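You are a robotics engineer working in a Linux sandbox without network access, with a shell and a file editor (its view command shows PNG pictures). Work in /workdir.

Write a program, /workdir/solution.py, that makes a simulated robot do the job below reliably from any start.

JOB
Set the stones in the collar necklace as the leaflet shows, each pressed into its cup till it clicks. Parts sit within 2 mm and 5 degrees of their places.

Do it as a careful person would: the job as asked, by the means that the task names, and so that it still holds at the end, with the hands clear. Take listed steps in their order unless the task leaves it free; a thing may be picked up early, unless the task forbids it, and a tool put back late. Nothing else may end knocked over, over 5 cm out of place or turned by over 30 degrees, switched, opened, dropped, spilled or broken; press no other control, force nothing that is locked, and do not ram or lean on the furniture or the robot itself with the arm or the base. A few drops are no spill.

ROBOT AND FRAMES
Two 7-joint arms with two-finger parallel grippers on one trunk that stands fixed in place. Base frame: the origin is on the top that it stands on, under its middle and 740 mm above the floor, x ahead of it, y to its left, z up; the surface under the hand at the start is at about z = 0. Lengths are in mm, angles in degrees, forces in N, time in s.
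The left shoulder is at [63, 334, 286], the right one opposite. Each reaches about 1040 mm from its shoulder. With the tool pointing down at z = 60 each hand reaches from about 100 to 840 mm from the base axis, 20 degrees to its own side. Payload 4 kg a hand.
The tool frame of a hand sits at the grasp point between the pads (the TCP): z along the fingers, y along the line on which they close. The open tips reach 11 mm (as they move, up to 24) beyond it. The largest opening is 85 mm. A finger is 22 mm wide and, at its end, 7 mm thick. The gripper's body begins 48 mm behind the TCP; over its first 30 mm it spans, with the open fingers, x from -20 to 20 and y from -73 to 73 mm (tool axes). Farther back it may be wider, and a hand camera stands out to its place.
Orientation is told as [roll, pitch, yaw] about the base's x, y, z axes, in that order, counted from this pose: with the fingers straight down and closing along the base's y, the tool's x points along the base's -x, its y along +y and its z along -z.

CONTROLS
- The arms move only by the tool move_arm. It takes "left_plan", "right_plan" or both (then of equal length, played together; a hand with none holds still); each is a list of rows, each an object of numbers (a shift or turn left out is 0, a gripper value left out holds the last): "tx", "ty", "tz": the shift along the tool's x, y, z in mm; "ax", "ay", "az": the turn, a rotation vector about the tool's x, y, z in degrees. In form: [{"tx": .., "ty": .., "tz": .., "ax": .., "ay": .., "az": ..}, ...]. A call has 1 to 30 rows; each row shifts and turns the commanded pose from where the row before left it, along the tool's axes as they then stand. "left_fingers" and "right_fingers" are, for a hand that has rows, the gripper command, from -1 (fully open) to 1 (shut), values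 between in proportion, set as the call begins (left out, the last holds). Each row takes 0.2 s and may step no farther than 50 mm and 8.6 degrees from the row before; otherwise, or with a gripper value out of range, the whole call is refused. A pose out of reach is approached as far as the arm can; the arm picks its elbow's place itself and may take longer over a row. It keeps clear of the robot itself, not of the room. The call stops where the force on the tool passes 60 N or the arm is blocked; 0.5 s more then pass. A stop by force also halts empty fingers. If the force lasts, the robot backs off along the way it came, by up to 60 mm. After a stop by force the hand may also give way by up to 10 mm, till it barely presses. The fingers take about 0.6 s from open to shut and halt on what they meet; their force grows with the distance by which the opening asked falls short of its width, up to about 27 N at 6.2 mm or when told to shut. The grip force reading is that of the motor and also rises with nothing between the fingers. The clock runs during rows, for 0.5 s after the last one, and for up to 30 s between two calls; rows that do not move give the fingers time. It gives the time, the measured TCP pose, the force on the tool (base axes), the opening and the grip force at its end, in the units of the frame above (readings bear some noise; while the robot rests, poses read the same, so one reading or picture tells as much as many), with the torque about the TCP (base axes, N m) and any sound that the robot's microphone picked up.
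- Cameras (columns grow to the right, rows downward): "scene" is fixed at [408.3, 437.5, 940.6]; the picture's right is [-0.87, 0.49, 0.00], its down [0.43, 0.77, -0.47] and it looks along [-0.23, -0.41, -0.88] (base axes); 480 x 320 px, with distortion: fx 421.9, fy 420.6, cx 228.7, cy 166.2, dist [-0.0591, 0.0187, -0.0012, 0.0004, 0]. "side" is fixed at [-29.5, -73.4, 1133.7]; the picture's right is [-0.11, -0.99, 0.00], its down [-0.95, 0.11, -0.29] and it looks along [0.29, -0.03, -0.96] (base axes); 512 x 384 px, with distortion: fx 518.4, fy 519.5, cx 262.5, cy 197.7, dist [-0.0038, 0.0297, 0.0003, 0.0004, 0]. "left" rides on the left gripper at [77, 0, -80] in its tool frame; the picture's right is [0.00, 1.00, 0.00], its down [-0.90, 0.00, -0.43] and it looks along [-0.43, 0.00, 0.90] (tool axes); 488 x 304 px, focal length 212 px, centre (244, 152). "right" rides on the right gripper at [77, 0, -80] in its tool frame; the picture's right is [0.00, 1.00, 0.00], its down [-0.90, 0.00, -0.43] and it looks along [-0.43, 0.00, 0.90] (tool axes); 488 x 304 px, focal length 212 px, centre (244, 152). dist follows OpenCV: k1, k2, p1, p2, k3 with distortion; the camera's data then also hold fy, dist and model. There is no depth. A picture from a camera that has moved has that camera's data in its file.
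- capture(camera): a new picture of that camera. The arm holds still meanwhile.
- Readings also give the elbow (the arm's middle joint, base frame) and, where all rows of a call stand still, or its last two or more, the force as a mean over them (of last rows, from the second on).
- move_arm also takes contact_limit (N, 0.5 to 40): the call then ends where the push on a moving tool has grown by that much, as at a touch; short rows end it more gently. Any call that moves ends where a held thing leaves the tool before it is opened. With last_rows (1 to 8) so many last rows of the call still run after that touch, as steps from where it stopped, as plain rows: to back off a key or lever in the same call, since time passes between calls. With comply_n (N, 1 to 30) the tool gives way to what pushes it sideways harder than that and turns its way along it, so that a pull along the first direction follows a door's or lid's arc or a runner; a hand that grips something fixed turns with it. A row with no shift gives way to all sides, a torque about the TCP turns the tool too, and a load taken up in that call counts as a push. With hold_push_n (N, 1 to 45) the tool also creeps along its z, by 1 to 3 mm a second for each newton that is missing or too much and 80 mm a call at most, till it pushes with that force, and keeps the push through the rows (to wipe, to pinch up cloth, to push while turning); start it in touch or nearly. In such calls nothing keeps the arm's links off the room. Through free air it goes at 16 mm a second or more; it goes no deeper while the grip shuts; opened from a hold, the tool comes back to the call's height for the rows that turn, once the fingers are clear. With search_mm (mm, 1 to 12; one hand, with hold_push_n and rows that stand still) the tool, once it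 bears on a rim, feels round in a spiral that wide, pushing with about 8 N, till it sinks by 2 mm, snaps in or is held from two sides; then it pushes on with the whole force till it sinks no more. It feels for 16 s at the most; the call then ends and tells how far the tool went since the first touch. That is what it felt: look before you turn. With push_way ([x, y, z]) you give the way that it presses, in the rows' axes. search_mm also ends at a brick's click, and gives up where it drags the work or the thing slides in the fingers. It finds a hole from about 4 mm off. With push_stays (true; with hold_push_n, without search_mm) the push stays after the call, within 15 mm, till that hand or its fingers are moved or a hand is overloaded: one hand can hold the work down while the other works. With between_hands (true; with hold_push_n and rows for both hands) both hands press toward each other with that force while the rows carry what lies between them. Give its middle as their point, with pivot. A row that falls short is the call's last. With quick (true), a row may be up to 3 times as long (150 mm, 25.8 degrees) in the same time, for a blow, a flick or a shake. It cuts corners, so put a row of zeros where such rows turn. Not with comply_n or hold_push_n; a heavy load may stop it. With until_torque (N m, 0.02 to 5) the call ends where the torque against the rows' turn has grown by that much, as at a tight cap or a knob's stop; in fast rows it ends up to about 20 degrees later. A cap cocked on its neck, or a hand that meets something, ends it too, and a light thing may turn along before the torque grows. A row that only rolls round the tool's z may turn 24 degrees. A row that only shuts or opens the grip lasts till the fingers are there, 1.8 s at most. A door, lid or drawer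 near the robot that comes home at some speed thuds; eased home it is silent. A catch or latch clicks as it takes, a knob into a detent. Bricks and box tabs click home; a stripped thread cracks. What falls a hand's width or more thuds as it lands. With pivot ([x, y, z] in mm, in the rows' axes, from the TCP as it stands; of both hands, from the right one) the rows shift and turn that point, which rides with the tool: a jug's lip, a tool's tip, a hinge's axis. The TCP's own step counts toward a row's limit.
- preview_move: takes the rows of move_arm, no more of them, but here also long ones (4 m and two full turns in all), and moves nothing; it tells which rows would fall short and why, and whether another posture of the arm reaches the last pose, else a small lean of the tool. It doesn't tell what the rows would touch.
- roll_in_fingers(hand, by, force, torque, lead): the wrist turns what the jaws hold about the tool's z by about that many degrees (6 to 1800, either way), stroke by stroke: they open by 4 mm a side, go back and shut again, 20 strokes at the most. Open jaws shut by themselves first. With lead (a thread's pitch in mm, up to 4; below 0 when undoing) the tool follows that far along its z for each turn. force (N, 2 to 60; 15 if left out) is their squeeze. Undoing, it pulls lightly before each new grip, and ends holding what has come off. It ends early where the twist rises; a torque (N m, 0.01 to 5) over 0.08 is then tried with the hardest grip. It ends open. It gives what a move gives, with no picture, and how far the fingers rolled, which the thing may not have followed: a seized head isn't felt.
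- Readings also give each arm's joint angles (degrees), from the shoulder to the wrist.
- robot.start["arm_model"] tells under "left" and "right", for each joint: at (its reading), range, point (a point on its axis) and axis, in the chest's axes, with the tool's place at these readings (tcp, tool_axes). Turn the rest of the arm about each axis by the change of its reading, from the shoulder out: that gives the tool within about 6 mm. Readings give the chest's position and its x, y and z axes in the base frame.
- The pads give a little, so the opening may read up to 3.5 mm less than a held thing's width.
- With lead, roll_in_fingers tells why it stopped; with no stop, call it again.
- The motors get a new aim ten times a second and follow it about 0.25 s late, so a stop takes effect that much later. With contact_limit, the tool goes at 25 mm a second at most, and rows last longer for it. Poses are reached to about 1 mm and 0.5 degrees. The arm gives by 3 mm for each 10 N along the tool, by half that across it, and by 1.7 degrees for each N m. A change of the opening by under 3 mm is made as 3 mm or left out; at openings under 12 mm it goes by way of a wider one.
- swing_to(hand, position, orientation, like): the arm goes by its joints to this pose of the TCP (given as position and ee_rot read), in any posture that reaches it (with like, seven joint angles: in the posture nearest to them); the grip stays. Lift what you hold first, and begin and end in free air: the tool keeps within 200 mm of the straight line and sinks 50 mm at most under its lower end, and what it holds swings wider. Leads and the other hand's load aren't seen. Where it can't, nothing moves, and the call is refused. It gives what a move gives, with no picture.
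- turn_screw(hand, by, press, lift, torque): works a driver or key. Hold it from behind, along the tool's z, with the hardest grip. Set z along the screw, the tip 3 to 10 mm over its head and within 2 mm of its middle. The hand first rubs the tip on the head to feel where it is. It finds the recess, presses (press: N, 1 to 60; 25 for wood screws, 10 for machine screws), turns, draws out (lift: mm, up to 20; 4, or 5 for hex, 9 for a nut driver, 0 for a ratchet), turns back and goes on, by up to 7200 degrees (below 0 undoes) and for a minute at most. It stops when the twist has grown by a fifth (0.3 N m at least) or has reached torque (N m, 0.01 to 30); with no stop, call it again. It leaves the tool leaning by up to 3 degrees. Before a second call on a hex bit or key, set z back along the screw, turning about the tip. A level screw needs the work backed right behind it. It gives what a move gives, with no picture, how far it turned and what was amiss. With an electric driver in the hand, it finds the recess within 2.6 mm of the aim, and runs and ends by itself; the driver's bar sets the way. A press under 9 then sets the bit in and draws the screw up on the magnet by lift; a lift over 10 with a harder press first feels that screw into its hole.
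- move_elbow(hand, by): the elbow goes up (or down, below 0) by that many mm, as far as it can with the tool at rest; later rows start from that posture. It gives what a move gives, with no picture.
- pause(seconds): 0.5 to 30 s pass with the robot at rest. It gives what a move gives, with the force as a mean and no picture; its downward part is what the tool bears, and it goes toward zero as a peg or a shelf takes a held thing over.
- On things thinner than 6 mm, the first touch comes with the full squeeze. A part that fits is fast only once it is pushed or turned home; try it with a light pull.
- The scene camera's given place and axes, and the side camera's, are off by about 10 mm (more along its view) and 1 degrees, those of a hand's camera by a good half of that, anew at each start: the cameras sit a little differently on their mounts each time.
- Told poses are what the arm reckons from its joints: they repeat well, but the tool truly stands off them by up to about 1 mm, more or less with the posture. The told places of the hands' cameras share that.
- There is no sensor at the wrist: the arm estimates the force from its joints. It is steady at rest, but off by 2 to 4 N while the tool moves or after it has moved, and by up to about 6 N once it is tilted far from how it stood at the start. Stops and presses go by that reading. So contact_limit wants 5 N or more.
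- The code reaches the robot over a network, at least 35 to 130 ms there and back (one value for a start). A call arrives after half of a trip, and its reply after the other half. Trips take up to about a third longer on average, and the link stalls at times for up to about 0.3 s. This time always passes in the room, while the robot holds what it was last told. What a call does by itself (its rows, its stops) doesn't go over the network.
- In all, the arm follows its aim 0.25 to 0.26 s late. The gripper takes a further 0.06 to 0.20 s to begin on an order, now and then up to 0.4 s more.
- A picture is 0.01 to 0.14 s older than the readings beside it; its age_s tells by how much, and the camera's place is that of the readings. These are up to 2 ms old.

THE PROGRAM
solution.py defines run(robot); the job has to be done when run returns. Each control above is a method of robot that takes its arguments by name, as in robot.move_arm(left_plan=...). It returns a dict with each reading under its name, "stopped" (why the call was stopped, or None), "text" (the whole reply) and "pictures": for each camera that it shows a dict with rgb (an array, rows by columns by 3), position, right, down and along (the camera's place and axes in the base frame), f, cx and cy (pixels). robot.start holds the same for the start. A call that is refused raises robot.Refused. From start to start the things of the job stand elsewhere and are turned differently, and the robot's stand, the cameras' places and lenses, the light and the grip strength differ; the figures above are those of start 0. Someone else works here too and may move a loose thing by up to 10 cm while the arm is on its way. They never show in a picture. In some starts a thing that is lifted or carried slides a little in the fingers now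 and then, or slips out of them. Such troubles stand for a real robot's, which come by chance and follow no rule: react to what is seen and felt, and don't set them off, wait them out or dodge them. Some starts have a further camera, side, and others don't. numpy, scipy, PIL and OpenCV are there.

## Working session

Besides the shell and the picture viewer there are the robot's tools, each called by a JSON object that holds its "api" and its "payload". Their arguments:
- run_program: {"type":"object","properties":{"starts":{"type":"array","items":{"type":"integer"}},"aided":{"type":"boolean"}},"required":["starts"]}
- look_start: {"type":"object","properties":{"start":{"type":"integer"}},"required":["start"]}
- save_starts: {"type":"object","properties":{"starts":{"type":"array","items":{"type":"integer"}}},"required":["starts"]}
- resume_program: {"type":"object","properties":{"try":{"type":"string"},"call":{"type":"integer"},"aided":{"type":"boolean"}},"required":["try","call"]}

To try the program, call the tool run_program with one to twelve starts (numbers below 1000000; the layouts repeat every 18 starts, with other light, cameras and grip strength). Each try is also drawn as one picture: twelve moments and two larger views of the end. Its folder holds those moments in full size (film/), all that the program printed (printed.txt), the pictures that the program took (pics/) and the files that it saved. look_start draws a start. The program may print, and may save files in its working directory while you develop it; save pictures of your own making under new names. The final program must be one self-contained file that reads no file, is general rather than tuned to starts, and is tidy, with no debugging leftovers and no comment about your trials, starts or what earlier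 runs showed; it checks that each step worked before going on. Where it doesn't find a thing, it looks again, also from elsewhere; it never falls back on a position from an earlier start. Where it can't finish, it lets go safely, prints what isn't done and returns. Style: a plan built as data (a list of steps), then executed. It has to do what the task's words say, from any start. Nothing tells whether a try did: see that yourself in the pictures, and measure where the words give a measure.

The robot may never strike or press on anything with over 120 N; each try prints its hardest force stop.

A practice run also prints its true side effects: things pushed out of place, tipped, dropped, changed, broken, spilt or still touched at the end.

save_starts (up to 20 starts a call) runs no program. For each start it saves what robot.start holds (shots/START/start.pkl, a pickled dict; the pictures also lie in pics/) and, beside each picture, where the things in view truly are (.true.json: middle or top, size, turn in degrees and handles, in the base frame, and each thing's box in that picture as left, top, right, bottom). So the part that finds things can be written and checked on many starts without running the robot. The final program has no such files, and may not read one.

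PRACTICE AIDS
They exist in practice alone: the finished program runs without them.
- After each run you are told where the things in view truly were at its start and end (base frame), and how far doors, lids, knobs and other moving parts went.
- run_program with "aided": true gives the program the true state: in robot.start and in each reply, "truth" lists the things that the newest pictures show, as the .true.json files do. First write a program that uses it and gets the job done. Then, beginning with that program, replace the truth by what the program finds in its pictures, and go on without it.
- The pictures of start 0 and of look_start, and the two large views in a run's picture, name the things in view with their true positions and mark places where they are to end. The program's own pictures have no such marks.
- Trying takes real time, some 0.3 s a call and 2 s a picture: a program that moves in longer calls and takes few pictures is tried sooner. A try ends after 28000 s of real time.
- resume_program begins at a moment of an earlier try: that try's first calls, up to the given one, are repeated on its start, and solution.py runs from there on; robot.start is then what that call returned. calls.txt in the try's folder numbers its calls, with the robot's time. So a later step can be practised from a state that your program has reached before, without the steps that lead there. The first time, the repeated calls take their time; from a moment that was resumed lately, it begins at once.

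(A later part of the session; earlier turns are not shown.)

{"api": "run_program", "payload": {"starts": [110,111,112,113,114,115,116,117,118,119,120,121], "aided": true}}

```text
start 110: the program ran to its end; ended at 1183 s after 937 calls; force stops 0; side effects: none; picture: runs/029_start110/film.png
truly, at the start (base frame, mm): pearl stone middle [225.0, 227.0, 16.0], turned 72.0 degrees; round stone middle [218.0, -300.0, 16.0], turned 168.0 degrees; pearl stone middle [178.0, 277.0, 6.0], turned 28.0 degrees; round stone middle [106.0, -249.0, 6.0], turned 176.0 degrees; pearl stone middle [180.0, 244.0, 6.0], turned -81.0 degrees; round stone middle [233.0, -429.0, 16.0], turned -31.0 degrees; pearl stone middle [136.0, 35.0, 6.0], turned 51.0 degrees; oval stone middle [306.0, 275.0, 6.0], turned 143.0 degrees; square stone middle [179.0, 122.0, 6.0], turned 42.0 degrees; oval stone middle [287.0, -377.0, 16.0], turned -124.0 degrees; oval stone middle [287.0, -429.0, 16.0], turned -131.0 degrees; square stone middle [156.0, 106.0, 6.0], turned 81.0 degrees; oval stone middle [233.0, -377.0, 16.0], turned -145.0 degrees; hexagon stone middle [274.0, 210.0, 16.0], turned -117.0 degrees; teardrop stone middle [288.0, -273.0, 16.0], turned -88.0 degrees; collar necklace middle [344.0, -118.0, 25.0], turned -90.0 degrees
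truly, at the end (base frame, mm): pearl stone middle [333.0, -89.0, 30.0], turned 28.0 degrees; round stone middle [327.0, -118.0, 30.0], turned -150.0 degrees; pearl stone middle [373.0, -47.0, 30.0], turned -58.0 degrees; round stone middle [349.0, -64.0, 30.0], turned 58.0 degrees; pearl stone middle [374.0, -189.0, 30.0], turned -126.0 degrees; round stone middle [349.0, -172.0, 30.0], turned 0.0 degrees; pearl stone middle [333.0, -147.0, 30.0], turned -11.0 degrees; oval stone middle [344.0, -30.0, 30.0], turned 90.0 degrees; square stone middle [315.0, -60.0, 30.0], turned 89.0 degrees; oval stone middle [300.0, -139.0, 30.0], turned -90.0 degrees; oval stone middle [344.0, -206.0, 30.0], turned -89.0 degrees; square stone middle [316.0, -176.0, 30.0], turned 90.0 degrees; oval stone middle [300.0, -98.0, 30.0], turned -90.0 degrees; hexagon stone middle [271.0, -118.0, 30.0], turned -149.0 degrees; teardrop stone middle [235.0, -118.0, 30.0], turned -90.0 degrees; collar necklace middle [344.0, -118.0, 25.0], turned -90.0 degrees
All stones are set.

start 111: the program ran to its end; ended at 2132 s after 1376 calls; force stops 0; side effects: none; picture: runs/029_start111/film.png
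truly, at the start (base frame, mm): pearl stone middle [234.0, 262.0, 6.0], turned 155.0 degrees; round stone middle [246.0, -301.0, 16.0], turned 7.0 degrees; pearl stone middle [171.0, 210.0, 6.0], turned 91.0 degrees; round stone middle [168.0, -256.0, 6.0], turned 117.0 degrees; pearl stone middle [175.0, -5.0, 6.0], turned -173.0 degrees; round stone middle [233.0, -429.0, 16.0], turned -31.0 degrees; pearl stone middle [259.0, 219.0, 16.0], turned 171.0 degrees; oval stone middle [244.0, 146.0, 16.0], turned -107.0 degrees; square stone middle [136.0, 75.0, 6.0], turned -105.0 degrees; oval stone middle [287.0, -377.0, 16.0], turned -124.0 degrees; oval stone middle [287.0, -429.0, 16.0], turned -131.0 degrees; square stone middle [162.0, 147.0, 6.0], turned 137.0 degrees; oval stone middle [233.0, -377.0, 16.0], turned -145.0 degrees; hexagon stone middle [250.0, 73.0, 16.0], turned -60.0 degrees; teardrop stone middle [288.0, -273.0, 16.0], turned -88.0 degrees; necklace leaflet middle [610.0, -122.0, 133.0], turned -91.0 degrees
truly, at the end (base frame, mm): pearl stone middle [374.0, -48.0, 30.0], turned 121.0 degrees; round stone middle [327.0, -120.0, 30.0], turned 30.0 degrees; pearl stone middle [374.0, -191.0, 30.0], turned 40.0 degrees; round stone middle [349.0, -174.0, 30.0], turned 150.0 degrees; pearl stone middle [333.0, -149.0, 30.0], turned 178.0 degrees; round stone middle [349.0, -66.0, 30.0], turned -61.0 degrees; pearl stone middle [333.0, -91.0, 30.0], turned 142.0 degrees; oval stone middle [326.0, -137.0, 31.0], turned 73.0 degrees; square stone middle [136.0, 75.0, 6.0], turned -105.0 degrees; oval stone middle [300.0, -140.0, 30.0], turned -90.0 degrees; oval stone middle [344.0, -207.0, 30.0], turned -89.0 degrees; square stone middle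 [162.0, 147.0, 6.0], turned 137.0 degrees; oval stone middle [300.0, -99.0, 30.0], turned -90.0 degrees; hexagon stone middle [250.0, 73.0, 16.0], turned -60.0 degrees; teardrop stone middle [288.0, -273.0, 16.0], turned -88.0 degrees; collar necklace middle [344.0, -120.0, 25.0], turned -90.0 degrees
Not done: step 4, set oval; step 4, check; step 5, set square; step 5, set square; step 5, check; step 6, set teardrop; step 6, set hexagon; step 6, check.

start 112: the program ran to its end; ended at 995 s after 787 calls; force stops 0; side effects: none; picture: runs/029_start112/film.png
truly, at the start (base frame, mm): pearl stone middle [226.0, 17.0, 16.0], turned -129.0 degrees; round stone middle [94.0, -232.0, 6.0], turned 128.0 degrees; pearl stone middle [190.0, 89.0, 7.0], turned 95.0 degrees; round stone middle [136.0, -268.0, 6.0], turned -137.0 degrees; pearl stone middle [144.0, 31.0, 6.0], turned 85.0 degrees; round stone middle [233.0, -429.0, 16.0], turned -31.0 degrees; pearl stone middle [248.0, 274.0, 6.0], turned 81.0 degrees; oval stone middle [158.0, -7.0, 6.0], turned 8.0 degrees; square stone middle [337.0, 231.0, 16.0], turned 139.0 degrees; oval stone middle [287.0, -377.0, 16.0], turned -124.0 degrees; oval stone middle [287.0, -429.0, 16.0], turned -131.0 degrees; square stone middle [228.0, 203.0, 16.0], turned 106.0 degrees; oval stone middle [233.0, -377.0, 16.0], turned -145.0 degrees; hexagon stone middle [337.0, 144.0, 16.0], turned 23.0 degrees; teardrop stone middle [288.0, -273.0, 16.0], turned -88.0 degrees; necklace leaflet middle [616.0, -119.0, 133.0], turned -86.0 degrees
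truly, at the end (base frame, mm): pearl stone middle [333.0, -147.0, 30.0], turned -172.0 degrees; round stone middle [349.0, -172.0, 30.0], turned 30.0 degrees; pearl stone middle [374.0, -47.0, 30.0], turned 110.0 degrees; round stone middle [328.0, -118.0, 30.0], turned -60.0 degrees; pearl stone middle [333.0, -89.0, 30.0], turned 60.0 degrees; round stone middle [349.0, -64.0, 30.0], turned -90.0 degrees; pearl stone middle [374.0, -189.0, 30.0], turned 24.0 degrees; oval stone middle [300.0, -139.0, 30.0], turned 90.0 degrees; square stone middle [316.0, -60.0, 30.0], turned -180.0 degrees; oval stone middle [300.0, -98.0, 30.0], turned -90.0 degrees; oval stone middle [344.0, -30.0, 30.0], turned -90.0 degrees; square stone middle [316.0, -176.0, 30.0], turned 90.0 degrees; oval stone middle [344.0, -206.0, 30.0], turned -89.0 degrees; hexagon stone middle [272.0, -118.0, 30.0], turned 30.0 degrees; teardrop stone middle [235.0, -118.0, 30.0], turned -90.0 degrees; collar necklace middle [344.0, -118.0, 25.0], turned -90.0 degrees
All stones are set.

start 113: the program ran to its end; ended at 1348 s after 982 calls; force stops 0; side effects: none; picture: runs/029_start113/film.png
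truly, at the start (base frame, mm): pearl stone middle [179.0, 272.0, 6.0], turned 133.0 degrees; round stone middle [47.0, -245.0, 6.0], turned 92.0 degrees; pearl stone middle [217.0, 204.0, 16.0], turned -177.0 degrees; round stone middle [88.0, -232.0, 6.0], turned 140.0 degrees; pearl stone middle [139.0, 40.0, 6.0], turned 167.0 degrees; round stone middle [183.0, -429.0, 16.0], turned -31.0 degrees; pearl stone middle [252.0, 240.0, 6.0], turned -141.0 degrees; oval stone middle [89.0, 52.0, 6.0], turned 3.0 degrees; square stone middle [87.0, 123.0, 6.0], turned 118.0 degrees; oval stone middle [237.0, -377.0, 16.0], turned -124.0 degrees; oval stone middle [237.0, -429.0, 16.0], turned -131.0 degrees; square stone middle [144.0, 223.0, 6.0], turned 15.0 degrees; oval stone middle [183.0, -377.0, 16.0], turned -145.0 degrees; hexagon stone middle [200.0, 19.0, 16.0], turned -144.0 degrees; teardrop stone middle [238.0, -273.0, 16.0], turned -88.0 degrees; necklace leaflet middle [570.0, -7.0, 133.0], turned -87.0 degrees
truly, at the end (base frame, mm): round stone middle [271.0, 56.0, 16.0], turned 176.0 degrees; pearl stone middle [285.0, -150.0, 30.0], turned 170.0 degrees; round stone middle [279.0, -120.0, 30.0], turned 179.0 degrees; pearl stone middle [325.0, -49.0, 30.0], turned 100.0 degrees; round stone middle [301.0, -66.0, 30.0], turned -60.0 degrees; pearl stone middle [285.0, -91.0, 30.0], turned -176.0 degrees; oval stone middle [252.0, -141.0, 30.0], turned -90.0 degrees; square stone middle [268.0, -179.0, 30.0], turned 90.0 degrees; oval stone middle [296.0, -33.0, 30.0], turned -90.0 degrees; oval stone middle [296.0, -208.0, 30.0], turned -88.0 degrees; square stone middle [267.0, -62.0, 30.0], turned 0.0 degrees; oval stone middle [252.0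, -100.0, 30.0], turned -90.0 degrees; hexagon stone middle [223.0, -121.0, 30.0], turned -90.0 degrees; teardrop stone middle [187.0, -121.0, 30.0], turned -90.0 degrees; collar necklace middle [296.0, -120.0, 25.0], turned -90.0 degrees; setting block middle [295.0, -120.0, 18.0], turned -90.0 degrees
All stones are set.

start 114: the program ran to its end; ended at 889 s after 691 calls; force stops 0; side effects: none; picture: runs/029_start114/film.png
truly, at the start (base frame, mm): pearl stone middle [221.0, 181.0, 16.0], turned -176.0 degrees; round stone middle [153.0, -303.0, 6.0], turned -63.0 degrees; pearl stone middle [139.0, 107.0, 6.0], turned 87.0 degrees; round stone middle [127.0, -255.0, 6.0], turned -45.0 degrees; pearl stone middle [298.0, 258.0, 6.0], turned -146.0 degrees; round stone middle [233.0, -429.0, 16.0], turned -31.0 degrees; pearl stone middle [170.0, 156.0, 6.0], turned -35.0 degrees; oval stone middle [157.0, 21.0, 6.0], turned 165.0 degrees; square stone middle [136.0, 258.0, 6.0], turned -152.0 degrees; oval stone middle [287.0, -377.0, 16.0], turned -124.0 degrees; oval stone middle [287.0, -429.0, 16.0], turned -131.0 degrees; square stone middle [149.0, 70.0, 6.0], turned -50.0 degrees; oval stone middle [233.0, -377.0, 16.0], turned -145.0 degrees; hexagon stone middle [196.0, 226.0, 11.0], turned 86.0 degrees; teardrop stone middle [288.0, -273.0, 16.0], turned -88.0 degrees; necklace leaflet middle [614.0, -151.0, 133.0], turned -89.0 degrees
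truly, at the end (base frame, mm): pearl stone middle [375.0, -190.0, 30.0], turned 151.0 degrees; round stone middle [343.0, -132.0, 30.0], turned 157.0 degrees; pearl stone middle [334.0, -148.0, 30.0], turned -82.0 degrees; round stone middle [350.0, -173.0, 30.0], turned 120.0 degrees; pearl stone middle [375.0, -47.0, 30.0], turned 142.0 degrees; round stone middle [328.0, -119.0, 30.0], turned 62.0 degrees; pearl stone middle [334.0, -89.0, 30.0], turned -86.0 degrees; oval stone middle [157.0, 21.0, 6.0], turned 165.0 degrees; square stone middle [136.0, 258.0, 6.0], turned -152.0 degrees; oval stone middle [287.0, -377.0, 16.0], turned -124.0 degrees; oval stone middle [287.0, -429.0, 16.0], turned -131.0 degrees; square stone middle [149.0, 69.0, 6.0], turned -50.0 degrees; oval stone middle [233.0, -377.0, 16.0], turned -145.0 degrees; hexagon stone middle [196.0, 226.0, 11.0], turned 86.0 degrees; teardrop stone middle [288.0, -273.0, 16.0], turned -88.0 degrees; collar necklace middle [345.0, -119.0, 25.0], turned -90.0 degrees
Not done: step 3, set round; step 3, check; step 4, set oval; step 4, set oval; step 4, set oval; step 4, set oval; step 4, check; step 5, set square; step 5, set square; step 5, check; step 6, set teardrop; step 6, set hexagon; step 6, check.

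start 115: the program ran to its end; ended at 1419 s after 836 calls; force stops 0; side effects: none; picture: runs/029_start115/film.png
truly, at the start (base frame, mm): pearl stone middle [169.0, 83.0, 6.0], turned -156.0 degrees; round stone middle [166.0, -264.0, 6.0], turned -128.0 degrees; pearl stone middle [137.0, 119.0, 6.0], turned 14.0 degrees; round stone middle [258.0, -317.0, 16.0], turned 90.0 degrees; pearl stone middle [186.0, 164.0, 6.0], turned 173.0 degrees; round stone middle [233.0, -429.0, 16.0], turned -31.0 degrees; pearl stone middle [192.0, 298.0, 6.0], turned -114.0 degrees; oval stone middle [271.0, 228.0, 16.0], turned 34.0 degrees; square stone middle [324.0, 142.0, 16.0], turned 42.0 degrees; oval stone middle [287.0, -377.0, 16.0], turned -124.0 degrees; oval stone middle [287.0, -429.0, 16.0], turned -131.0 degrees; square stone middle [248.0, 181.0, 16.0], turned -7.0 degrees; oval stone middle [233.0, -377.0, 16.0], turned -145.0 degrees; hexagon stone middle [325.0, 216.0, 16.0], turned 94.0 degrees; teardrop stone middle [288.0, -273.0, 16.0], turned -88.0 degrees; necklace leaflet middle [615.0, -96.0, 133.0], turned -90.0 degrees
truly, at the end (base frame, mm): pearl stone middle [333.0, -147.0, 30.0], turned 159.0 degrees; round stone middle [166.0, -264.0, 6.0], turned -128.0 degrees; pearl stone middle [333.0, -89.0, 30.0], turned -16.0 degrees; round stone middle [258.0, -317.0, 16.0], turned 90.0 degrees; pearl stone middle [373.0, -189.0, 30.0], turned 122.0 degrees; round stone middle [233.0, -429.0, 16.0], turned -31.0 degrees; pearl stone middle [524.0, 220.0, 6.0], turned 31.0 degrees; oval stone middle [271.0, 228.0, 16.0], turned 34.0 degrees; square stone middle [322.0, 141.0, 16.0], turned 42.0 degrees;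 oval stone middle [287.0, -377.0, 16.0], turned -124.0 degrees; oval stone middle [287.0, -429.0, 16.0], turned -131.0 degrees; square stone middle [248.0, 181.0, 16.0], turned -7.0 degrees; oval stone middle [233.0, -377.0, 16.0], turned -145.0 degrees; hexagon stone middle [325.0, 216.0, 16.0], turned 94.0 degrees; teardrop stone middle [288.0, -273.0, 16.0], turned -88.0 degrees; collar necklace middle [344.0, -118.0, 25.0], turned -90.0 degrees
Not done: step 2, set pearl; step 2, check; step 3, set round; step 3, set round; step 3, set round; step 3, check; step 4, set oval; step 4, set oval; step 4, set oval; step 4, set oval; step 4, check; step 5, set square; step 5, set square; step 5, check; step 6, set teardrop; step 6, set hexagon; step 6, check.

start 116: the program ran to its end; ended at 1394 s after 987 calls; force stops 0; side effects: none; picture: runs/029_start116/film.png
truly, at the start (base frame, mm): pearl stone middle [196.0, 271.0, 7.0], turned -9.0 degrees; round stone middle [169.0, -321.0, 6.0], turned -174.0 degrees; pearl stone middle [334.0, 129.0, 16.0], turned 168.0 degrees; round stone middle [88.0, -247.0, 6.0], turned 78.0 degrees; pearl stone middle [258.0, 273.0, 6.0], turned 33.0 degrees; round stone middle [233.0, -429.0, 16.0], turned -31.0 degrees; pearl stone middle [151.0, 238.0, 6.0], turned 11.0 degrees; oval stone middle [278.0, 229.0, 16.0], turned 35.0 degrees; square stone middle [277.0, 21.0, 16.0], turned -130.0 degrees; oval stone middle [287.0, -377.0, 16.0], turned -124.0 degrees; oval stone middle [287.0, -429.0, 16.0], turned -131.0 degrees; square stone middle [159.0, 96.0, 6.0], turned 167.0 degrees; oval stone middle [233.0, -377.0, 16.0], turned -145.0 degrees; hexagon stone middle [222.0, 283.0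, 6.0], turned 9.0 degrees; teardrop stone middle [288.0, -273.0, 16.0], turned -88.0 degrees; polishing cloth middle [368.0, -625.0, 18.0], its own corners [[276.0, -570.0, 11.0], [274.0, -638.0, 8.0], [445.0, -659.0, 1.0], [460.0, -559.0, 2.0]], 27% lying open
truly, at the end (base frame, mm): pearl stone middle [374.0, -47.0, 30.0], turned -30.0 degrees; round stone middle [327.0, -118.0, 30.0], turned 120.0 degrees; pearl stone middle [333.0, -147.0, 30.0], turned 152.0 degrees; round stone middle [349.0, -64.0, 30.0], turned 30.0 degrees; pearl stone middle [373.0, -189.0, 30.0], turned 0.0 degrees; round stone middle [349.0, -172.0, 30.0], turned -31.0 degrees; pearl stone middle [333.0, -89.0, 30.0], turned -31.0 degrees; oval stone middle [300.0, -98.0, 30.0], turned 89.0 degrees; square stone middle [315.0, -176.0, 30.0], turned 180.0 degrees; oval stone middle [300.0, -138.0, 30.0], turned -90.0 degrees; oval stone middle [344.0, -206.0, 30.0], turned -91.0 degrees; square stone middle [316.0, -60.0, 30.0], turned 180.0 degrees; oval stone middle [344.0, -30.0, 30.0], turned 91.0 degrees; hexagon stone middle [271.0, -118.0, 30.0], turned -90.0 degrees; teardrop stone middle [235.0, -118.0, 30.0], turned -90.0 degrees; collar necklace middle [344.0, -118.0, 25.0], turned -90.0 degrees
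All stones are set.

start 117: the program ran to its end; ended at 1320 s after 1072 calls; force stops 0; side effects: none; picture: runs/029_start117/film.png
truly, at the start (base frame, mm): pearl stone middle [236.0, 25.0, 16.0], turned -166.0 degrees; round stone middle [126.0, -289.0, 6.0], turned -53.0 degrees; pearl stone middle [268.0, 53.0, 16.0], turned -176.0 degrees; round stone middle [261.0, -336.0, 16.0], turned -154.0 degrees; pearl stone middle [141.0, 251.0, 6.0], turned 53.0 degrees; round stone middle [233.0, -429.0, 16.0], turned -31.0 degrees; pearl stone middle [303.0, 198.0, 16.0], turned -83.0 degrees; oval stone middle [160.0, 124.0, 6.0], turned -101.0 degrees; square stone middle [234.0, 202.0, 16.0], turned -106.0 degrees; oval stone middle [287.0, -377.0, 16.0], turned -124.0 degrees; oval stone middle [287.0, -429.0, 16.0], turned -131.0 degrees; square stone middle [279.0, 297.0, 6.0], turned 131.0 degrees; oval stone middle [233.0, -377.0, 16.0], turned -145.0 degrees; hexagon stone middle [216.0, 103.0, 16.0], turned 101.0 degrees; teardrop stone middle [288.0, -273.0, 16.0], turned -88.0 degrees; polishing cloth middle [368.0, -625.0, 18.0], its own corners [[276.0, -570.0, 11.0], [274.0, -638.0, 8.0], [445.0, -659.0, 1.0], [460.0, -559.0, 2.0]], 27% lying open
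truly, at the end (base frame, mm): pearl stone middle [335.0, -145.0, 30.0], turned 152.0 degrees; round stone middle [351.0, -170.0, 30.0], turned -61.0 degrees; pearl stone middle [335.0, -86.0, 30.0], turned -177.0 degrees; round stone middle [329.0, -116.0, 30.0], turned -150.0 degrees; pearl stone middle [375.0, -44.0, 30.0], turned 85.0 degrees; round stone middle [351.0, -61.0, 30.0], turned 30.0 degrees; pearl stone middle [375.0, -187.0, 30.0], turned -108.0 degrees; oval stone middle [345.0, -28.0, 30.0], turned 90.0 degrees; square stone middle [317.0, -174.0, 30.0], turned -90.0 degrees; oval stone middle [302.0, -136.0, 30.0], turned -90.0 degrees; oval stone middle [346.0, -203.0, 30.0], turned -90.0 degrees; square stone middle [317.0, -57.0, 30.0], turned -180.0 degrees; oval stone middle [302.0, -95.0, 30.0], turned -91.0 degrees; hexagon stone middle [273.0, -116.0, 30.0], turned 90.0 degrees; teardrop stone middle [237.0, -116.0, 30.0], turned -89.0 degrees; collar necklace middle [346.0, -116.0, 25.0], turned -90.0 degrees
All stones are set.

start 118: the program ran to its end; ended at 1378 s after 1007 calls; force stops 0; side effects: none; picture: runs/029_start118/film.png
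truly, at the start (base frame, mm): pearl stone middle [293.0, 268.0, 6.0], turned 139.0 degrees; round stone middle [81.0, -256.0, 6.0], turned -146.0 degrees; pearl stone middle [151.0, 242.0, 6.0], turned 8.0 degrees; round stone middle [157.0, -333.0, 6.0], turned -114.0 degrees; pearl stone middle [269.0, 229.0, 16.0], turned 35.0 degrees; round stone middle [233.0, -429.0, 16.0], turned -31.0 degrees; pearl stone middle [169.0, 72.0, 7.0], turned -85.0 degrees; oval stone middle [135.0, 63.0, 6.0], turned 19.0 degrees; square stone middle [193.0, 272.0, 6.0], turned -4.0 degrees; oval stone middle [287.0, -377.0, 16.0], turned -124.0 degrees; oval stone middle [287.0, -429.0, 16.0], turned -131.0 degrees; square stone middle [324.0, 186.0, 16.0], turned -86.0 degrees; oval stone middle [233.0, -377.0, 16.0], turned -145.0 degrees; hexagon stone middle [160.0, 149.0, 6.0], turned 30.0 degrees; teardrop stone middle [288.0, -273.0, 16.0], turned -88.0 degrees; necklace leaflet middle [631.0, -12.0, 133.0], turned -89.0 degrees
truly, at the end (base frame, mm): pearl stone middle [375.0, -47.0, 30.0], turned -60.0 degrees; round stone middle [351.0, -172.0, 30.0], turned 0.0 degrees; pearl stone middle [375.0, -189.0, 30.0], turned -58.0 degrees; round stone middle [329.0, -118.0, 30.0], turned 119.0 degrees; pearl stone middle [335.0, -89.0, 30.0], turned -1.0 degrees; round stone middle [351.0, -64.0, 30.0], turned 30.0 degrees; pearl stone middle [334.0, -147.0, 30.0], turned -61.0 degrees; oval stone middle [345.0, -205.0, 30.0], turned 89.0 degrees; square stone middle [317.0, -59.0, 30.0], turned -90.0 degrees; oval stone middle [302.0, -138.0, 30.0], turned -88.0 degrees; oval stone middle [346.0, -30.0, 30.0], turned -90.0 degrees; square stone middle [317.0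, -176.0, 30.0], turned -89.0 degrees; oval stone middle [302.0, -97.0, 30.0], turned -90.0 degrees; hexagon stone middle [273.0, -118.0, 30.0], turned -29.0 degrees; teardrop stone middle [237.0, -118.0, 30.0], turned -91.0 degrees; collar necklace middle [345.0, -118.0, 25.0], turned -90.0 degrees
All stones are set.

start 119: the program ran to its end; ended at 1258 s after 969 calls; force stops 0; side effects: none; picture: runs/029_start119/film.png
truly, at the start (base frame, mm): pearl stone middle [133.0, 149.0, 6.0], turned 89.0 degrees; round stone middle [278.0, -324.0, 16.0], turned 67.0 degrees; pearl stone middle [152.0, -10.0, 6.0], turned 154.0 degrees; round stone middle [150.0, -281.0, 6.0], turned -49.0 degrees; pearl stone middle [246.0, 56.0, 16.0], turned 25.0 degrees; round stone middle [233.0, -429.0, 16.0], turned -31.0 degrees; pearl stone middle [156.0, 33.0, 6.0], turned 129.0 degrees; oval stone middle [171.0, 164.0, 6.0], turned 31.0 degrees; square stone middle [163.0, 273.0, 6.0], turned -61.0 degrees; oval stone middle [287.0, -377.0, 16.0], turned -124.0 degrees; oval stone middle [287.0, -429.0, 16.0], turned -131.0 degrees; square stone middle [167.0, 84.0, 6.0], turned -53.0 degrees; oval stone middle [233.0, -377.0, 16.0], turned -145.0 degrees; hexagon stone middle [266.0, 256.0, 6.0], turned -13.0 degrees; teardrop stone middle [288.0, -273.0, 16.0], turned -88.0 degrees; polishing cloth middle [368.0, -625.0, 18.0], its own corners [[276.0, -570.0, 11.0], [274.0, -638.0, 8.0], [445.0, -659.0, 1.0], [460.0, -559.0, 2.0]], 27% lying open
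truly, at the end (base frame, mm): pearl stone middle [376.0, -190.0, 30.0], turned 17.0 degrees; round stone middle [330.0, -119.0, 30.0], turned 90.0 degrees; pearl stone middle [335.0, -148.0, 30.0], turned 109.0 degrees; round stone middle [352.0, -173.0, 30.0], turned -90.0 degrees; pearl stone middle [335.0, -89.0, 30.0], turned -65.0 degrees; round stone middle [351.0, -64.0, 30.0], turned -59.0 degrees; pearl stone middle [376.0, -47.0, 30.0], turned -138.0 degrees; oval stone middle [347.0, -206.0, 30.0], turned -89.0 degrees; square stone middle [318.0, -60.0, 30.0], turned -89.0 degrees; oval stone middle [303.0, -139.0, 30.0], turned -90.0 degrees; oval stone middle [346.0, -31.0, 30.0], turned -89.0 degrees; square stone middle [318.0, -177.0, 30.0], turned -90.0 degrees; oval stone middle [303.0, -98.0, 30.0], turned 89.0 degrees; hexagon stone middle [274.0, -119.0, 30.0], turned -89.0 degrees; teardrop stone middle [238.0, -119.0, 30.0], turned -90.0 degrees; collar necklace middle [346.0, -119.0, 25.0], turned -90.0 degrees
All stones are set.

start 120: the program ran to its end; ended at 1343 s after 1070 calls; force stops 0; side effects: none; picture: runs/029_start120/film.png
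truly, at the start (base frame, mm): pearl stone middle [196.0, 274.0, 6.0], turned -10.0 degrees; round stone middle [183.0, -325.0, 16.0], turned -119.0 degrees; pearl stone middle [245.0, 276.0, 6.0], turned 121.0 degrees; round stone middle [117.0, -233.0, 6.0], turned 0.0 degrees; pearl stone middle [260.0, 129.0, 16.0], turned 52.0 degrees; round stone middle [183.0, -429.0, 16.0], turned -31.0 degrees; pearl stone middle [143.0, 291.0, 6.0], turned -58.0 degrees; oval stone middle [220.0, 29.0, 16.0], turned 51.0 degrees; square stone middle [186.0, 230.0, 16.0], turned 103.0 degrees; oval stone middle [237.0, -377.0, 16.0], turned -124.0 degrees; oval stone middle [237.0, -429.0, 16.0], turned -131.0 degrees; square stone middle [121.0, 69.0, 6.0], turned 106.0 degrees; oval stone middle [183.0, -377.0, 16.0], turned -145.0 degrees; hexagon stone middle [112.0, 21.0, 6.0], turned -143.0 degrees; teardrop stone middle [238.0, -273.0, 16.0], turned -88.0 degrees; necklace leaflet middle [563.0, -99.0, 133.0], turned -93.0 degrees
truly, at the end (base frame, mm): pearl stone middle [283.0, -89.0, 30.0], turned -26.0 degrees; round stone middle [299.0, -172.0, 30.0], turned -150.0 degrees; pearl stone middle [324.0, -47.0, 30.0], turned -40.0 degrees; round stone middle [277.0, -118.0, 30.0], turned -89.0 degrees; pearl stone middle [283.0, -147.0, 30.0], turned 36.0 degrees; round stone middle [299.0, -64.0, 30.0], turned -90.0 degrees; pearl stone middle [324.0, -190.0, 30.0], turned -86.0 degrees; oval stone middle [272.0, -135.0, 32.0], turned 87.0 degrees; square stone middle [186.0, 230.0, 16.0], turned 103.0 degrees; oval stone middle [250.0, -139.0, 30.0], turned 93.0 degrees; oval stone middle [294.0, -206.0, 30.0], turned -88.0 degrees; square stone middle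 [121.0, 69.0, 6.0], turned 106.0 degrees; oval stone middle [250.0, -98.0, 30.0], turned -90.0 degrees; hexagon stone middle [112.0, 21.0, 6.0], turned -143.0 degrees; teardrop stone middle [238.0, -273.0, 16.0], turned -88.0 degrees; collar necklace middle [294.0, -118.0, 25.0], turned -90.0 degrees
Not done: step 4, set oval; step 4, check; step 5, set square; step 5, set square; step 5, check; step 6, set teardrop; step 6, set hexagon; step 6, check.

start 121: the program ran to its end; ended at 2034 s after 1374 calls; force stops 0; side effects: none; picture: runs/029_start121/film.png
truly, at the start (base frame, mm): pearl stone middle [253.0, 260.0, 6.0], turned 5.0 degrees; round stone middle [179.0, -322.0, 6.0], turned -140.0 degrees; pearl stone middle [280.0, 132.0, 16.0], turned 52.0 degrees; round stone middle [147.0, -291.0, 6.0], turned -22.0 degrees; pearl stone middle [194.0, 64.0, 6.0], turned -176.0 degrees; round stone middle [233.0, -429.0, 16.0], turned -31.0 degrees; pearl stone middle [157.0, 121.0, 6.0], turned -129.0 degrees; oval stone middle [164.0, 252.0, 6.0], turned -124.0 degrees; square stone middle [212.0, 102.0, 16.0], turned 164.0 degrees; oval stone middle [287.0, -377.0, 16.0], turned -124.0 degrees; oval stone middle [287.0, -429.0, 16.0], turned -131.0 degrees; square stone middle [323.0, 285.0, 6.0], turned 108.0 degrees; oval stone middle [233.0, -377.0, 16.0], turned -145.0 degrees; hexagon stone middle [211.0, 251.0, 6.0], turned -84.0 degrees; teardrop stone middle [288.0, -273.0, 16.0], turned -88.0 degrees; polishing cloth middle [368.0, -625.0, 18.0], its own corners [[276.0, -570.0, 11.0], [274.0, -638.0, 8.0], [445.0, -659.0, 1.0], [460.0, -559.0, 2.0]], 27% lying open
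truly, at the end (base frame, mm): pearl stone middle [373.0, -47.0, 30.0], turned -150.0 degrees; round stone middle [339.0, -51.0, 30.0], turned -11.0 degrees; pearl stone middle [333.0, -89.0, 30.0], turned 93.0 degrees; round stone middle [327.0, -118.0, 30.0], turned -150.0 degrees; pearl stone middle [333.0, -147.0, 30.0], turned 154.0 degrees; round stone middle [349.0, -172.0, 30.0], turned 0.0 degrees; pearl stone middle [373.0, -189.0, 30.0], turned 173.0 degrees; oval stone middle [164.0, 252.0, 6.0], turned -124.0 degrees; square stone middle [212.0, 102.0, 16.0], turned 164.0 degrees; oval stone middle [287.0, -377.0, 16.0], turned -124.0 degrees; oval stone middle [287.0, -429.0, 16.0], turned -131.0 degrees; square stone middle [323.0, 285.0, 6.0], turned 108.0 degrees; oval stone middle [233.0, -377.0, 16.0], turned -145.0 degrees; hexagon stone middle [211.0, 251.0, 6.0], turned -84.0 degrees; teardrop stone middle [288.0, -273.0, 16.0], turned -88.0 degrees; collar necklace middle [344.0, -118.0, 25.0], turned -90.0 degrees
Not done: step 3, set round; step 3, check; step 4, set oval; step 4, set oval; step 4, set oval; step 4, set oval; step 4, check; step 5, set square; step 5, set square; step 5, check; step 6, set teardrop; step 6, set hexagon; step 6, check.
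```

```bash
cd /workdir/runs; for s in 110 111 112 113 114 115 116 117 118 119 120 121; do echo "$s drops $(grep -c DROP 029_start$s/dbg.txt) troubles $(grep -c Trouble 029_start$s/dbg.txt)"; done; grep -h Trouble 029_start*/dbg.txt | sed 's/.*": //' | cut -c1-80 | sed 's/row [0-9]*/row/' | sort | uniq -c | sort -rn; echo; grep -v -E "searched|made up|preview|   press|no way \[" 029_start113/dbg.txt | cut -c1-175 | sed -n '1,175p'
```

```text
110 drops 14 troubles 15
111 drops 6 troubles 18
112 drops 11 troubles 12
113 drops 13 troubles 18
114 drops 10 troubles 30
115 drops 2 troubles 13
116 drops 14 troubles 15
117 drops 13 troubles 31
118 drops 13 troubles 17
119 drops 14 troubles 16
120 drops 8 troubles 40
121 drops 10 troubles 21
    128 dropped on purpose.
     29 there is no way to take the oval stone.
     21 the stone doesn't lie as it did.
     17 there is no way to take the round stone.
     12 no loose oval stone was found.
     10 no loose pearl stone was found.
      8 no loose round stone was found.
      6 stopped in row (right hand): the held thing left the tool; the commanded pose
      3 the stone didn't snap in and was taken out.
      3 the fingers didn't close on the stone's band.
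      3 stopped in row (left hand): the held thing left the tool; the commanded pose 
      1 the stone doesn't sink into its cup.
      1 stopped in row (right hand): the held thing left the tool; the commanded pose 
      1 stopped in row (right hand): the arm was blocked (upper arm on something outs
      1 stopped in row (left hand): the held thing left the tool; the commanded pose i
      1 stopped in row (left hand): the arm was blocked (arm near the robot's body); t
      1 stopped in row (left hand): the arm was blocked (arm near the robot's body); 

#0 STEP arm
#2 STEP camera
#19 calibrated left [1.85 0.04 -0.95 0.43 0.36 0.48] [0.00 0.00 -0.23] [353.4 -117.8 0.00] -179.93 0.47
#19 STEP camera
#19 switch to right
#39 calibrated right [6.66 1.42 0.69 0.51 -0.15 -0.09] [0.00 0.00 -0.33] [352.2 -118.8 0.00] -179.96 0.34
#39 STEP stones
#57 CUP pearl
#60   fit pearl 1 (pearl [141.4 39.9 5.20] 0.00 136.92 0.06) T:pear [139.0, 40.0, 6.0] y167.0 t0
#60   plan set ((r 3.80 0 104) (r 4.30 -10 104) (r 4.40 0 253) (l 4.40 0 257) (l 4.40 -10 257) (r 5.00 10 254)) 13
#63   fit pearl 2 (pearl [140.6 39.5 5.20] 0.00 166.62 0.06) T:pear [139.0, 40.0, 6.0] y167.0 t0
#63   plan set ((r 2.40 0 104) (r 2.90 -10 103) (r 4.10 0 73) (l 4.30 0 256) (l 4.40 -10 257) (r 4.40 0 133)) 19
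#67   took [-0.21 -0.36 -0.05] gap 13.70 13.52 held [2.00 0.00 26.7] pitch 0.00 0.00 (84.80 36.60 9.50 120.30 -14.10 24.00 -62.40)
#70 DROP pearl [268.6 -131.3 87.9] 9 10
#71 PRINT Trouble at "step 2, set pearl": dropped on purpose.
#76   stray pearl [271.6 -134.3 28.0] T:pear [270.0, -134.0, 28.0] y118.0 t0
#79   fit pearl 1 (pearl [271.6 -134.8 27.2] 0.00 -119.00 0.06) T:pear [270.0, -134.0, 28.0] y118.0 t0
#82   fit pearl 2 (pearl [271.5 -134.3 27.2] 0.00 131.64 0.04) T:pear [270.0, -134.0, 28.0] y118.0 t0
#82   plan set () 0
#82   plan shift () 0
#82   plan rescue ((r 5.40 0 197) (r 5.40 0 227) (r 5.40 0 217) (r 5.50 0 187) (r 5.50 0 167) (r 5.50 0 137)) 20
#85 PRINT Trouble at "step 2, set pearl": the stone doesn't lie as it did.
#90   fit pearl 1 (pearl [218.5 204.4 15.2] 0.00 3.96 0.05) T:pear [217.0, 204.0, 16.0] y-177.0 t0
#90   plan set ((r 3.00 0 185) (r 3.10 0 215) (r 3.10 0 155) (r 3.20 0 245) (r 3.30 0 125) (r 3.30 0 275)) 18
#93   fit pearl 2 (pearl [218.8 203.8 15.2] 0.00 93.88 0.05) T:pear [217.0, 204.0, 16.0] y-177.0 t0
#93   plan set ((r 2.40 0 185) (r 3.10 0 215) (r 3.10 0 155) (r 3.10 -10 185) (r 3.20 0 245) (r 3.20 0 125)) 18
#97   took [-0.44 -0.34 -0.15] gap 13.70 13.52 held [0.00 0.00 26.7] pitch 0.00 0.00 (69.90 50.30 -6.40 82.10 6.80 47.90 0.40)
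#100 DROP pearl [238.9 169.3 87.8] 3 14
#101 PRINT Trouble at "step 2, set pearl": dropped on purpose.
#108   stray pearl [271.0 -136.6 28.0] T:pear [270.0, -134.0, 28.0] y118.0 t0
#126   fit pearl 1 (pearl [271.4 -134.1 27.2] 0.00 -106.92 0.07) T:pear [270.0, -134.0, 28.0] y118.0 t0
#129   fit pearl 2 (pearl [271.5 -134.3 27.2] 0.00 -118.28 0.05) T:pear [270.0, -134.0, 28.0] y118.0 t0
#129   plan set () 0
#129   plan shift () 0
#129   plan rescue ((r 5.30 0 127) (r 5.40 0 147) (r 5.40 0 117) (r 5.40 0 157) (r 5.40 0 97) (r 5.40 0 137)) 20
#132 PRINT Trouble at "step 2, set pearl": the stone doesn't lie as it did.
#137   fit pearl 1 (pearl [245.1 157.2 15.2] 0.00 18.61 0.07) T:pear [244.0, 157.0, 16.0] y-172.0 t0
#137   plan set ((r 3.00 0 114) (r 3.00 0 144) (r 3.10 0 84) (r 3.20 0 174) (r 3.30 0 204) (r 3.30 0 54)) 20
#140   fit pearl 2 (pearl [244.9 157.5 15.2] 0.00 18.26 0.06) T:pear [244.0, 157.0, 16.0] y-172.0 t0
#140   plan set ((r 2.40 0 114) (r 3.00 0 144) (r 3.00 0 84) (r 3.10 -10 114) (r 3.10 0 174) (r 3.20 0 54)) 20
#144   took [0.71 0.05 -0.45] gap 14.00 13.52 held [0.00 0.00 26.7] pitch 0.00 0.00 (78.90 47.10 16.10 90.80 -16.80 44.40 -52.50)
#147   hover cup [0.12 -0.34 0.00] true ([-1.48 0.80 19.9] 0) [-0.71 0.00 20.2]
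#148   above [0.19 1.03 5.60]
#149   seat (0 0 0) [0.27 -0.82 0.10] [-1.40 -2.00 9.90]
#154   top [0.18 -0.72 -0.10] [-0.20 -0.30 8.90] 0.00
#156 CUP pearl
#162   fit pearl 1 (pearl [253.5 240.0 5.20] 0.00 0.95 0.03) T:pear [252.0, 240.0, 6.0] y-141.0 t0
#162   plan set ((r 4.40 0 185) (r 4.70 0 214) (r 5.20 10 185) (r 5.30 10 215) (r 5.80 -10 35) (r 5.80 0 34)) 9
#165   fit pearl 2 (pearl [253.7 240.2 5.20] 0.00 1.71 0.03) T:pear [252.0, 240.0, 6.0] y-141.0 t0
#165   plan set ((r 3.50 0 185) (r 4.30 10 185) (r 4.40 0 215) (r 5.10 10 215) (r 5.90 -10 35) (r 5.90 0 35)) 9
#169   took [0.33 0.32 -0.85] gap 14.00 13.52 held [-7.50 0.00 26.7] pitch 0.00 0.00 (71.40 56.70 0.20 68.60 0.00 54.60 5.30)
#172 DROP pearl [297.7 68.7 87.9] 7 13
#173 PRINT Trouble at "step 2, set pearl": dropped on purpose.
#181   stray pearl [270.8 -134.7 28.0] T:pear [269.0, -135.0, 28.0] y123.0 t0
#184   fit pearl 1 (pearl [270.9 -134.3 27.2] 0.00 -107.32 0.06) T:pear [269.0, -135.0, 28.0] y123.0 t0
#187   fit pearl 2 (pearl [270.6 -134.6 27.2] 0.00 -118.68 0.05) T:pear [269.0, -135.0, 28.0] y123.0 t0
#187   plan set () 0
#187   plan shift () 0
#187   plan rescue ((r 5.80 0 96) (r 5.90 0 86) (r 5.90 0 116) (r 6.00 0 66) (r 6.00 0 106) (r 6.10 0 246)) 20
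#190 PRINT Trouble at "step 2, set pearl": the stone doesn't lie as it did.
#195   fit pearl 1 (pearl [292.8 40.4 15.2] 0.00 118.03 0.11) T:pear [291.0, 41.0, 16.0] y-180.0 t0
#195   plan set ((r 2.40 0 105) (r 2.50 0 75) (r 2.50 0 135) (r 2.70 0 165) (r 2.80 0 195) (r 2.90 0 225)) 20
#198   fit pearl 2 (pearl [292.9 40.7 15.2] 0.00 -123.82 0.11) T:pear [291.0, 41.0, 16.0] y-180.0 t0
#198   plan set ((r 1.90 0 103) (r 2.50 0 133) (r 2.50 0 73) (r 2.60 0 163) (r 2.70 0 193) (r 2.80 -10 103)) 20
#202   took [-0.19 0.12 0.25] gap 13.70 13.52 held [-0.00 0.00 26.7] pitch 0.00 0.00 (78.00 41.90 29.90 109.10 -33.00 37.40 -46.50)
#205   hover cup [0.52 -0.21 0.00] true ([-1.83 1.20 20.0] 0) [0.22 0.00 20.9]
#206   above [-0.05 0.52 5.70]
#207   seat (0 0 0) [0.29 -0.74 -0.50] [0.60 -1.20 6.10]
#212   top [0.21 -0.57 -0.30] [0.20 -1.20 10.0] 0.00
#214 CUP pearl
#220   fit pearl 1 (pearl [181.2 272.2 5.20] 0.00 -1.35 0.06) T:pear [179.0, 272.0, 6.0] y133.0 t0
#220   plan set ((r 3.20 0 145) (r 3.30 0 175) (r 3.30 0 115) (r 3.40 0 205) (r 3.40 0 85) (r 3.60 0 55)) 10
#223   fit pearl 2 (pearl [180.9 272.1 5.20] 0.00 59.35 0.04) T:pear [179.0, 272.0, 6.0] y133.0 t0
#223   plan set ((r 2.60 0 146) (r 3.20 0 116) (r 3.20 0 176) (r 3.30 0 86) (r 3.30 0 206) (r 3.30 -10 146)) 10
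#227   took [-0.23 -0.12 0.55] gap 14.00 13.52 held [0.00 0.00 26.7] pitch 0.00 0.00 (86.70 57.60 16.80 67.90 -16.80 56.70 -23.80)
#231   hover cup [0.46 -0.25 0.00] true ([-0.50 1.73 21.7] 0) [0.25 0.00 21.2]
#234   above [0.51 0.06 5.70]
#235   seat (0 0 0) [1.18 -0.49 -0.00] [-1.30 -0.10 10.0]
#240   top [-0.16 0.02 -0.20] [0.00 -1.40 11.0] 0.00
#243 CUP pearl
#246   stray pearl [270.3 -134.0 28.0] T:pear [269.0, -135.0, 28.0] y123.0 t0
#249   fit pearl 1 (pearl [270.8 -134.8 27.2] 0.00 43.05 0.08) T:pear [269.0, -135.0, 28.0] y123.0 t0
#252   fit pearl 2 (pearl [270.9 -134.9 27.2] 0.00 1.87 0.05) T:pear [269.0, -135.0, 28.0] y123.0 t0
#252   plan set () 0
#252   plan shift () 0
#252   plan rescue ((r 5.80 0 266) (r 5.80 0 276) (r 5.80 0 246) (r 6.00 0 256) (r 6.00 0 96) (r 6.10 0 86)) 20
#255   fit pearl 3 (pearl [270.9 -134.6 27.2] 0.00 1.83 0.05) T:pear [269.0, -135.0, 28.0] y123.0 t0
#255   plan set () 0
#255   plan shift () 0
#255   plan rescue ((r 5.10 0 266) (r 5.10 0 276) (r 5.30 0 256) (r 5.70 0 246) (r 5.90 0 296) (r 5.90 0 286)) 20
#259   took [-0.06 0.52 -0.25] gap 14.00 13.86 held [-5.00 -0.00 29.8] pitch 0.00 0.00 (36.90 27.50 -8.70 135.10 12.90 18.00 72.90)
#262 DROP pearl [267.9 59.5 87.3] 6 7
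#263 PRINT Trouble at "step 2, set pearl": dropped on purpose.
#292 switch to left
#300 switch to right
#311   fit pearl 1 (pearl [275.5 59.7 15.2] 0.00 -120.68 0.05) T:pear [274.0, 59.0, 16.0] y129.0 t0
#311   plan set ((r 2.40 0 283) (r 2.50 0 253) (r 2.60 0 223) (r 2.70 0 193) (r 2.80 0 313) (r 2.80 0 163)) 20
#314   fit pearl 2 (pearl [275.5 59.5 15.2] 0.00 -121.55 0.07) T:pear [274.0, 59.0, 16.0] y129.0 t0
#314   plan set ((r 1.80 0 282) (r 2.40 0 252) (r 2.60 0 222) (r 2.70 0 192) (r 2.70 0 312) (r 2.80 -10 283)) 20
#318   took [0.96 0.69 -0.15] gap 14.00 13.52 held [0.00 0.00 26.7] pitch 0.00 0.00 (58.00 40.30 -4.30 106.20 4.70 33.70 98.50)
#321   hover cup [0.06 0.23 0.00] true ([1.16 -1.20 20.2] 1) [0.73 0.00 20.5]
#322   above [-0.20 0.61 6.00]
#323   seat (0 0 0) [0.01 0.40 -0.10] [-0.10 -1.60 9.40]
#328   top [0.40 0.60 -0.30] [-1.30 -2.90 9.50] 0.00
#330 STEP check
#333   check 2 4 0 (True True True True)
#333 CUP round
#333 switch to left
#341   fit round 1 (round [89.6 -232.0 5.20] 0.00 -10.53 0.06) T:roun [88.0, -232.0, 6.0] y140.0 t0
#341   plan set ((l 5.20 -10 302) (l 5.20 -20 32) (l 5.60 -10 31) (l 6.20 -20 301) (l 6.40 -10 332) (l 6.60 -20 331)) 6
#345   fit round 2 (round [89.0 -232.6 5.20] 0.00 -10.72 0.11) T:roun [88.0, -232.0, 6.0] y140.0 t0
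#345   plan set ((l 3.70 -10 301) (l 4.70 -20 301) (l 5.10 -10 331) (l 5.50 -20 331) (l 6.10 -20 31) (l 6.60 -10 31)) 6
#351   took [-0.03 0.98 0.08] gap 16.80 17.39 held [5.63 0.00 27.6] pitch -10.00 -10.00 (103.30 53.70 37.20 88.20 -51.10 52.30 -79.40)
#354 DROP round [188.5 -192.7 90.1] 5 9
#355 PRINT Trouble at "step 3, set round": dropped on purpose.
#360   stray round [215.7 -178.1 28.0] T:roun [214.0, -178.0, 28.0] y160.0 t0
#363   fit round 1 (round [215.0 -178.3 27.2] 0.00 11.18 0.07) T:roun [214.0, -178.0, 28.0] y160.0 t0
#366   fit round 2 (round [215.7 -177.9 27.2] 0.00 11.08 0.10) T:roun [214.0, -178.0, 28.0] y160.0 t0
#366   plan set ((l 2.30 0 159) (l 2.40 0 189) (l 2.40 0 129) (l 2.60 0 219) (l 2.70 0 99) (l 2.90 0 249)) 20
#369   fit round 3 (round [215.6 -177.5 27.2] 0.00 10.95 0.09) T:roun [214.0, -178.0, 28.0] y160.0 t0
#369   plan set ((l 1.70 0 159) (l 2.40 0 129) (l 2.40 0 189) (l 2.60 0 99) (l 2.60 0 219) (l 2.80 10 159)) 20
#373   took [0.59 0.14 0.42] gap 16.80 17.39 held [-0.00 -0.00 26.6] pitch 0.00 0.00 (79.40 46.60 11.50 87.70 -11.70 47.10 30.40)
#376 DROP round [237.6 -151.9 88.7] 2 5
#377 PRINT Trouble at "step 3, set round": dropped on purpose.
#382   stray round [247.9 -138.4 28.0] T:roun [248.0, -138.0, 32.0] y171.0 t20
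#385   fit round 1 (round [249.5 -137.8 30.5] 0.00 -7.83 0.22) T:roun [248.0, -138.0, 32.0] y171.0 t20
#388   fit round 2 (round [249.0 -138.7 30.5] 0.00 -6.36 0.21) T:roun [248.0, -138.0, 32.0] y171.0 t20
#388   plan set ((l 2.60 0 257) (l 2.60 0 197) (l 2.60 0 287) (l 2.60 0 227) (l 3.00 0 107) (l 3.10 0 167)) 20
#391   fit round 3 (round [248.5 -138.4 30.5] 0.00 -6.20 0.26) T:roun [248.0, -138.0, 32.0] y171.0 t20
#391   plan set ((l 2.00 0 257) (l 2.50 0 227) (l 2.50 0 197) (l 2.70 0 287) (l 2.80 0 107) (l 2.90 0 167)) 20
#395   took [0.23 -0.44 0.72] gap 17.10 17.39 held [-0.00 0.00 26.6] pitch 0.00 0.00 (90.30 47.90 37.20 94.20 -35.60 50.40 -47.60)
#398 DROP round [259.7 -121.6 88.5] 6 14
#399 PRINT Trouble at "step 3, set round": dropped on purpose.
#406   stray round [255.7 -119.3 28.0] T:roun [255.0, -120.0, 28.0] y145.0 t0
#409   fit round 1 (round [256.1 -119.4 27.2] 0.00 -5.26 0.08) T:roun [255.0, -120.0, 28.0] y145.0 t0
#412   fit round 2 (round [257.2 -119.8 27.2] 0.00 -5.33 0.11) T:roun [255.0, -120.0, 28.0] y145.0 t0
#412   plan set () 0
#412   plan shift () 0
#412   plan rescue ((l 4.90 0 76) (l 5.00 0 106) (l 5.20 0 66) (l 5.30 0 87) (l 5.30 0 56) (l 5.30 0 136)) 20
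#415   fit round 3 (round [256.8 -119.4 27.2] 0.00 -5.05 0.09) T:roun [255.0, -120.0, 28.0] y145.0 t0
#415   plan set () 0
#415   plan shift () 0
#415   plan rescue ((l 4.40 0 76) (l 4.70 0 66) (l 4.80 0 87) (l 5.00 0 106) (l 5.30 0 56) (l 5.30 0 136)) 20
#419   took [0.28 0.20 -0.08] gap 16.80 17.39 held [0.00 0.00 29.7] pitch 0.00 0.00 (60.20 42.90 -9.30 96.20 9.50 41.70 95.80)
#422   put [-0.23 0.36 -0.48] [0.10 -1.70 2.50] (43.20 35.10 -3.70 118.70 5.10 26.50 99.10)
#427   fit round 1 (round [322.9 57.7 15.2] 0.00 -14.51 0.04) T:roun [321.0, 57.0, 16.0] y165.0 t0
#427   plan set ((l 2.60 0 106) (l 2.60 0 136) (l 2.70 0 76) (l 2.80 0 166) (l 3.00 0 196) (l 3.20 0 226)) 20
#430   fit round 2 (round [323.0 58.0 15.2] 0.00 -13.68 0.06) T:roun [321.0, 57.0, 16.0] y165.0 t0
#430   plan set ((l 2.00 0 107) (l 2.50 0 137) (l 2.60 0 167) (l 2.70 0 77) (l 2.80 0 197) (l 3.10 0 227)) 20
#434   took [0.05 -0.00 -0.08] gap 17.10 17.39 held [-0.00 -0.00 26.6] pitch 0.00 0.00 (47.80 35.10 2.90 119.50 -4.00 25.30 76.60)
#437   hover cup [0.36 -0.07 0.00] true ([1.15 0.80 20.3] 0) [0.02 -0.00 20.5]
#438   above [0.27 0.38 5.80]
#439   seat (0 0 0) [0.27 0.38 0.20] [0.00 -1.10 8.80]
#444   top [0.75 -0.24 0.20] [-0.40 -0.60 8.70] 0.00
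#447 CUP round
#450   fit round 1 (round [48.7 -245.2 5.20] 0.00 3.06 0.06) T:roun [47.0, -245.0, 6.0] y92.0 t0
#450   plan set ((l 6.40 -20 19) (l 6.40 -20 49)) 2
#453   fit round 2 (round [48.4 -245.9 5.20] 0.00 3.17 0.08) T:roun [47.0, -245.0, 6.0] y92.0 t0
#453   plan set ((l 5.30 -20 19) (l 6.20 -20 49)) 2
#457   took [0.16 -0.50 -0.47] gap 17.10 17.39 held [8.75 0.00 27.6] pitch -20.00 -20.00 (87.30 46.70 -12.30 100.00 48.90 22.10 113.20)
#460   hover cup [0.63 -0.69 0.00] true ([8.17 -0.38 21.9] 0) [7.03 0.00 21.3]
#461   above [0.97 0.04 6.60]
#462   seat (0 0 0) [0.52 -0.59 1.30] [-1.50 1.30 8.70]
#463   seat (1.60 0 0) [2.46 -0.90 2.90] [-0.10 1.70 11.7]
#464   seat (-1.60 0 0) [-0.18 -0.68 1.50] [1.30 0.40 9.60]
#469   top [-1.06 -0.95 0.20] [0.30 -0.70 5.70] 0.00
#472 CUP round
#475   fit round 1 (round [184.4 -429.0 15.2] 0.00 -0.31 0.03) T:roun [183.0, -429.0, 16.0] y-31.0 t0
#475   plan set ((l 5.40 20 155) (l 6.00 10 185) (r 6.60 -20 173) (l 6.70 20 125) (r 7.00 -20 203) (l 7.20 -20 335)) 8
#478   fit round 2 (round [184.7 -428.8 15.2] 0.00 -0.87 0.05) T:roun [183.0, -429.0, 16.0] y-31.0 t0
#478   plan set ((l 4.80 20 155) (l 5.90 10 185) (r 6.60 -20 173) (l 6.70 20 125) (r 6.90 -20 202) (l 7.10 -20 335)) 8
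#482   took [0.56 -0.48 0.53] gap 16.80 17.39 held [-8.75 -0.00 27.6] pitch 20.00 20.00 (75.30 66.60 -3.60 46.70 -8.70 49.60 34.50)
#485 DROP round [228.7 -366.3 88.8] 4 15
#486 PRINT Trouble at "step 3, set round": dropped on purpose.
#494   fit round 1 (round [191.6 -306.2 15.2] 0.00 -10.13 0.07) T:roun [190.0, -306.0, 16.0] y-39.0 t0
```

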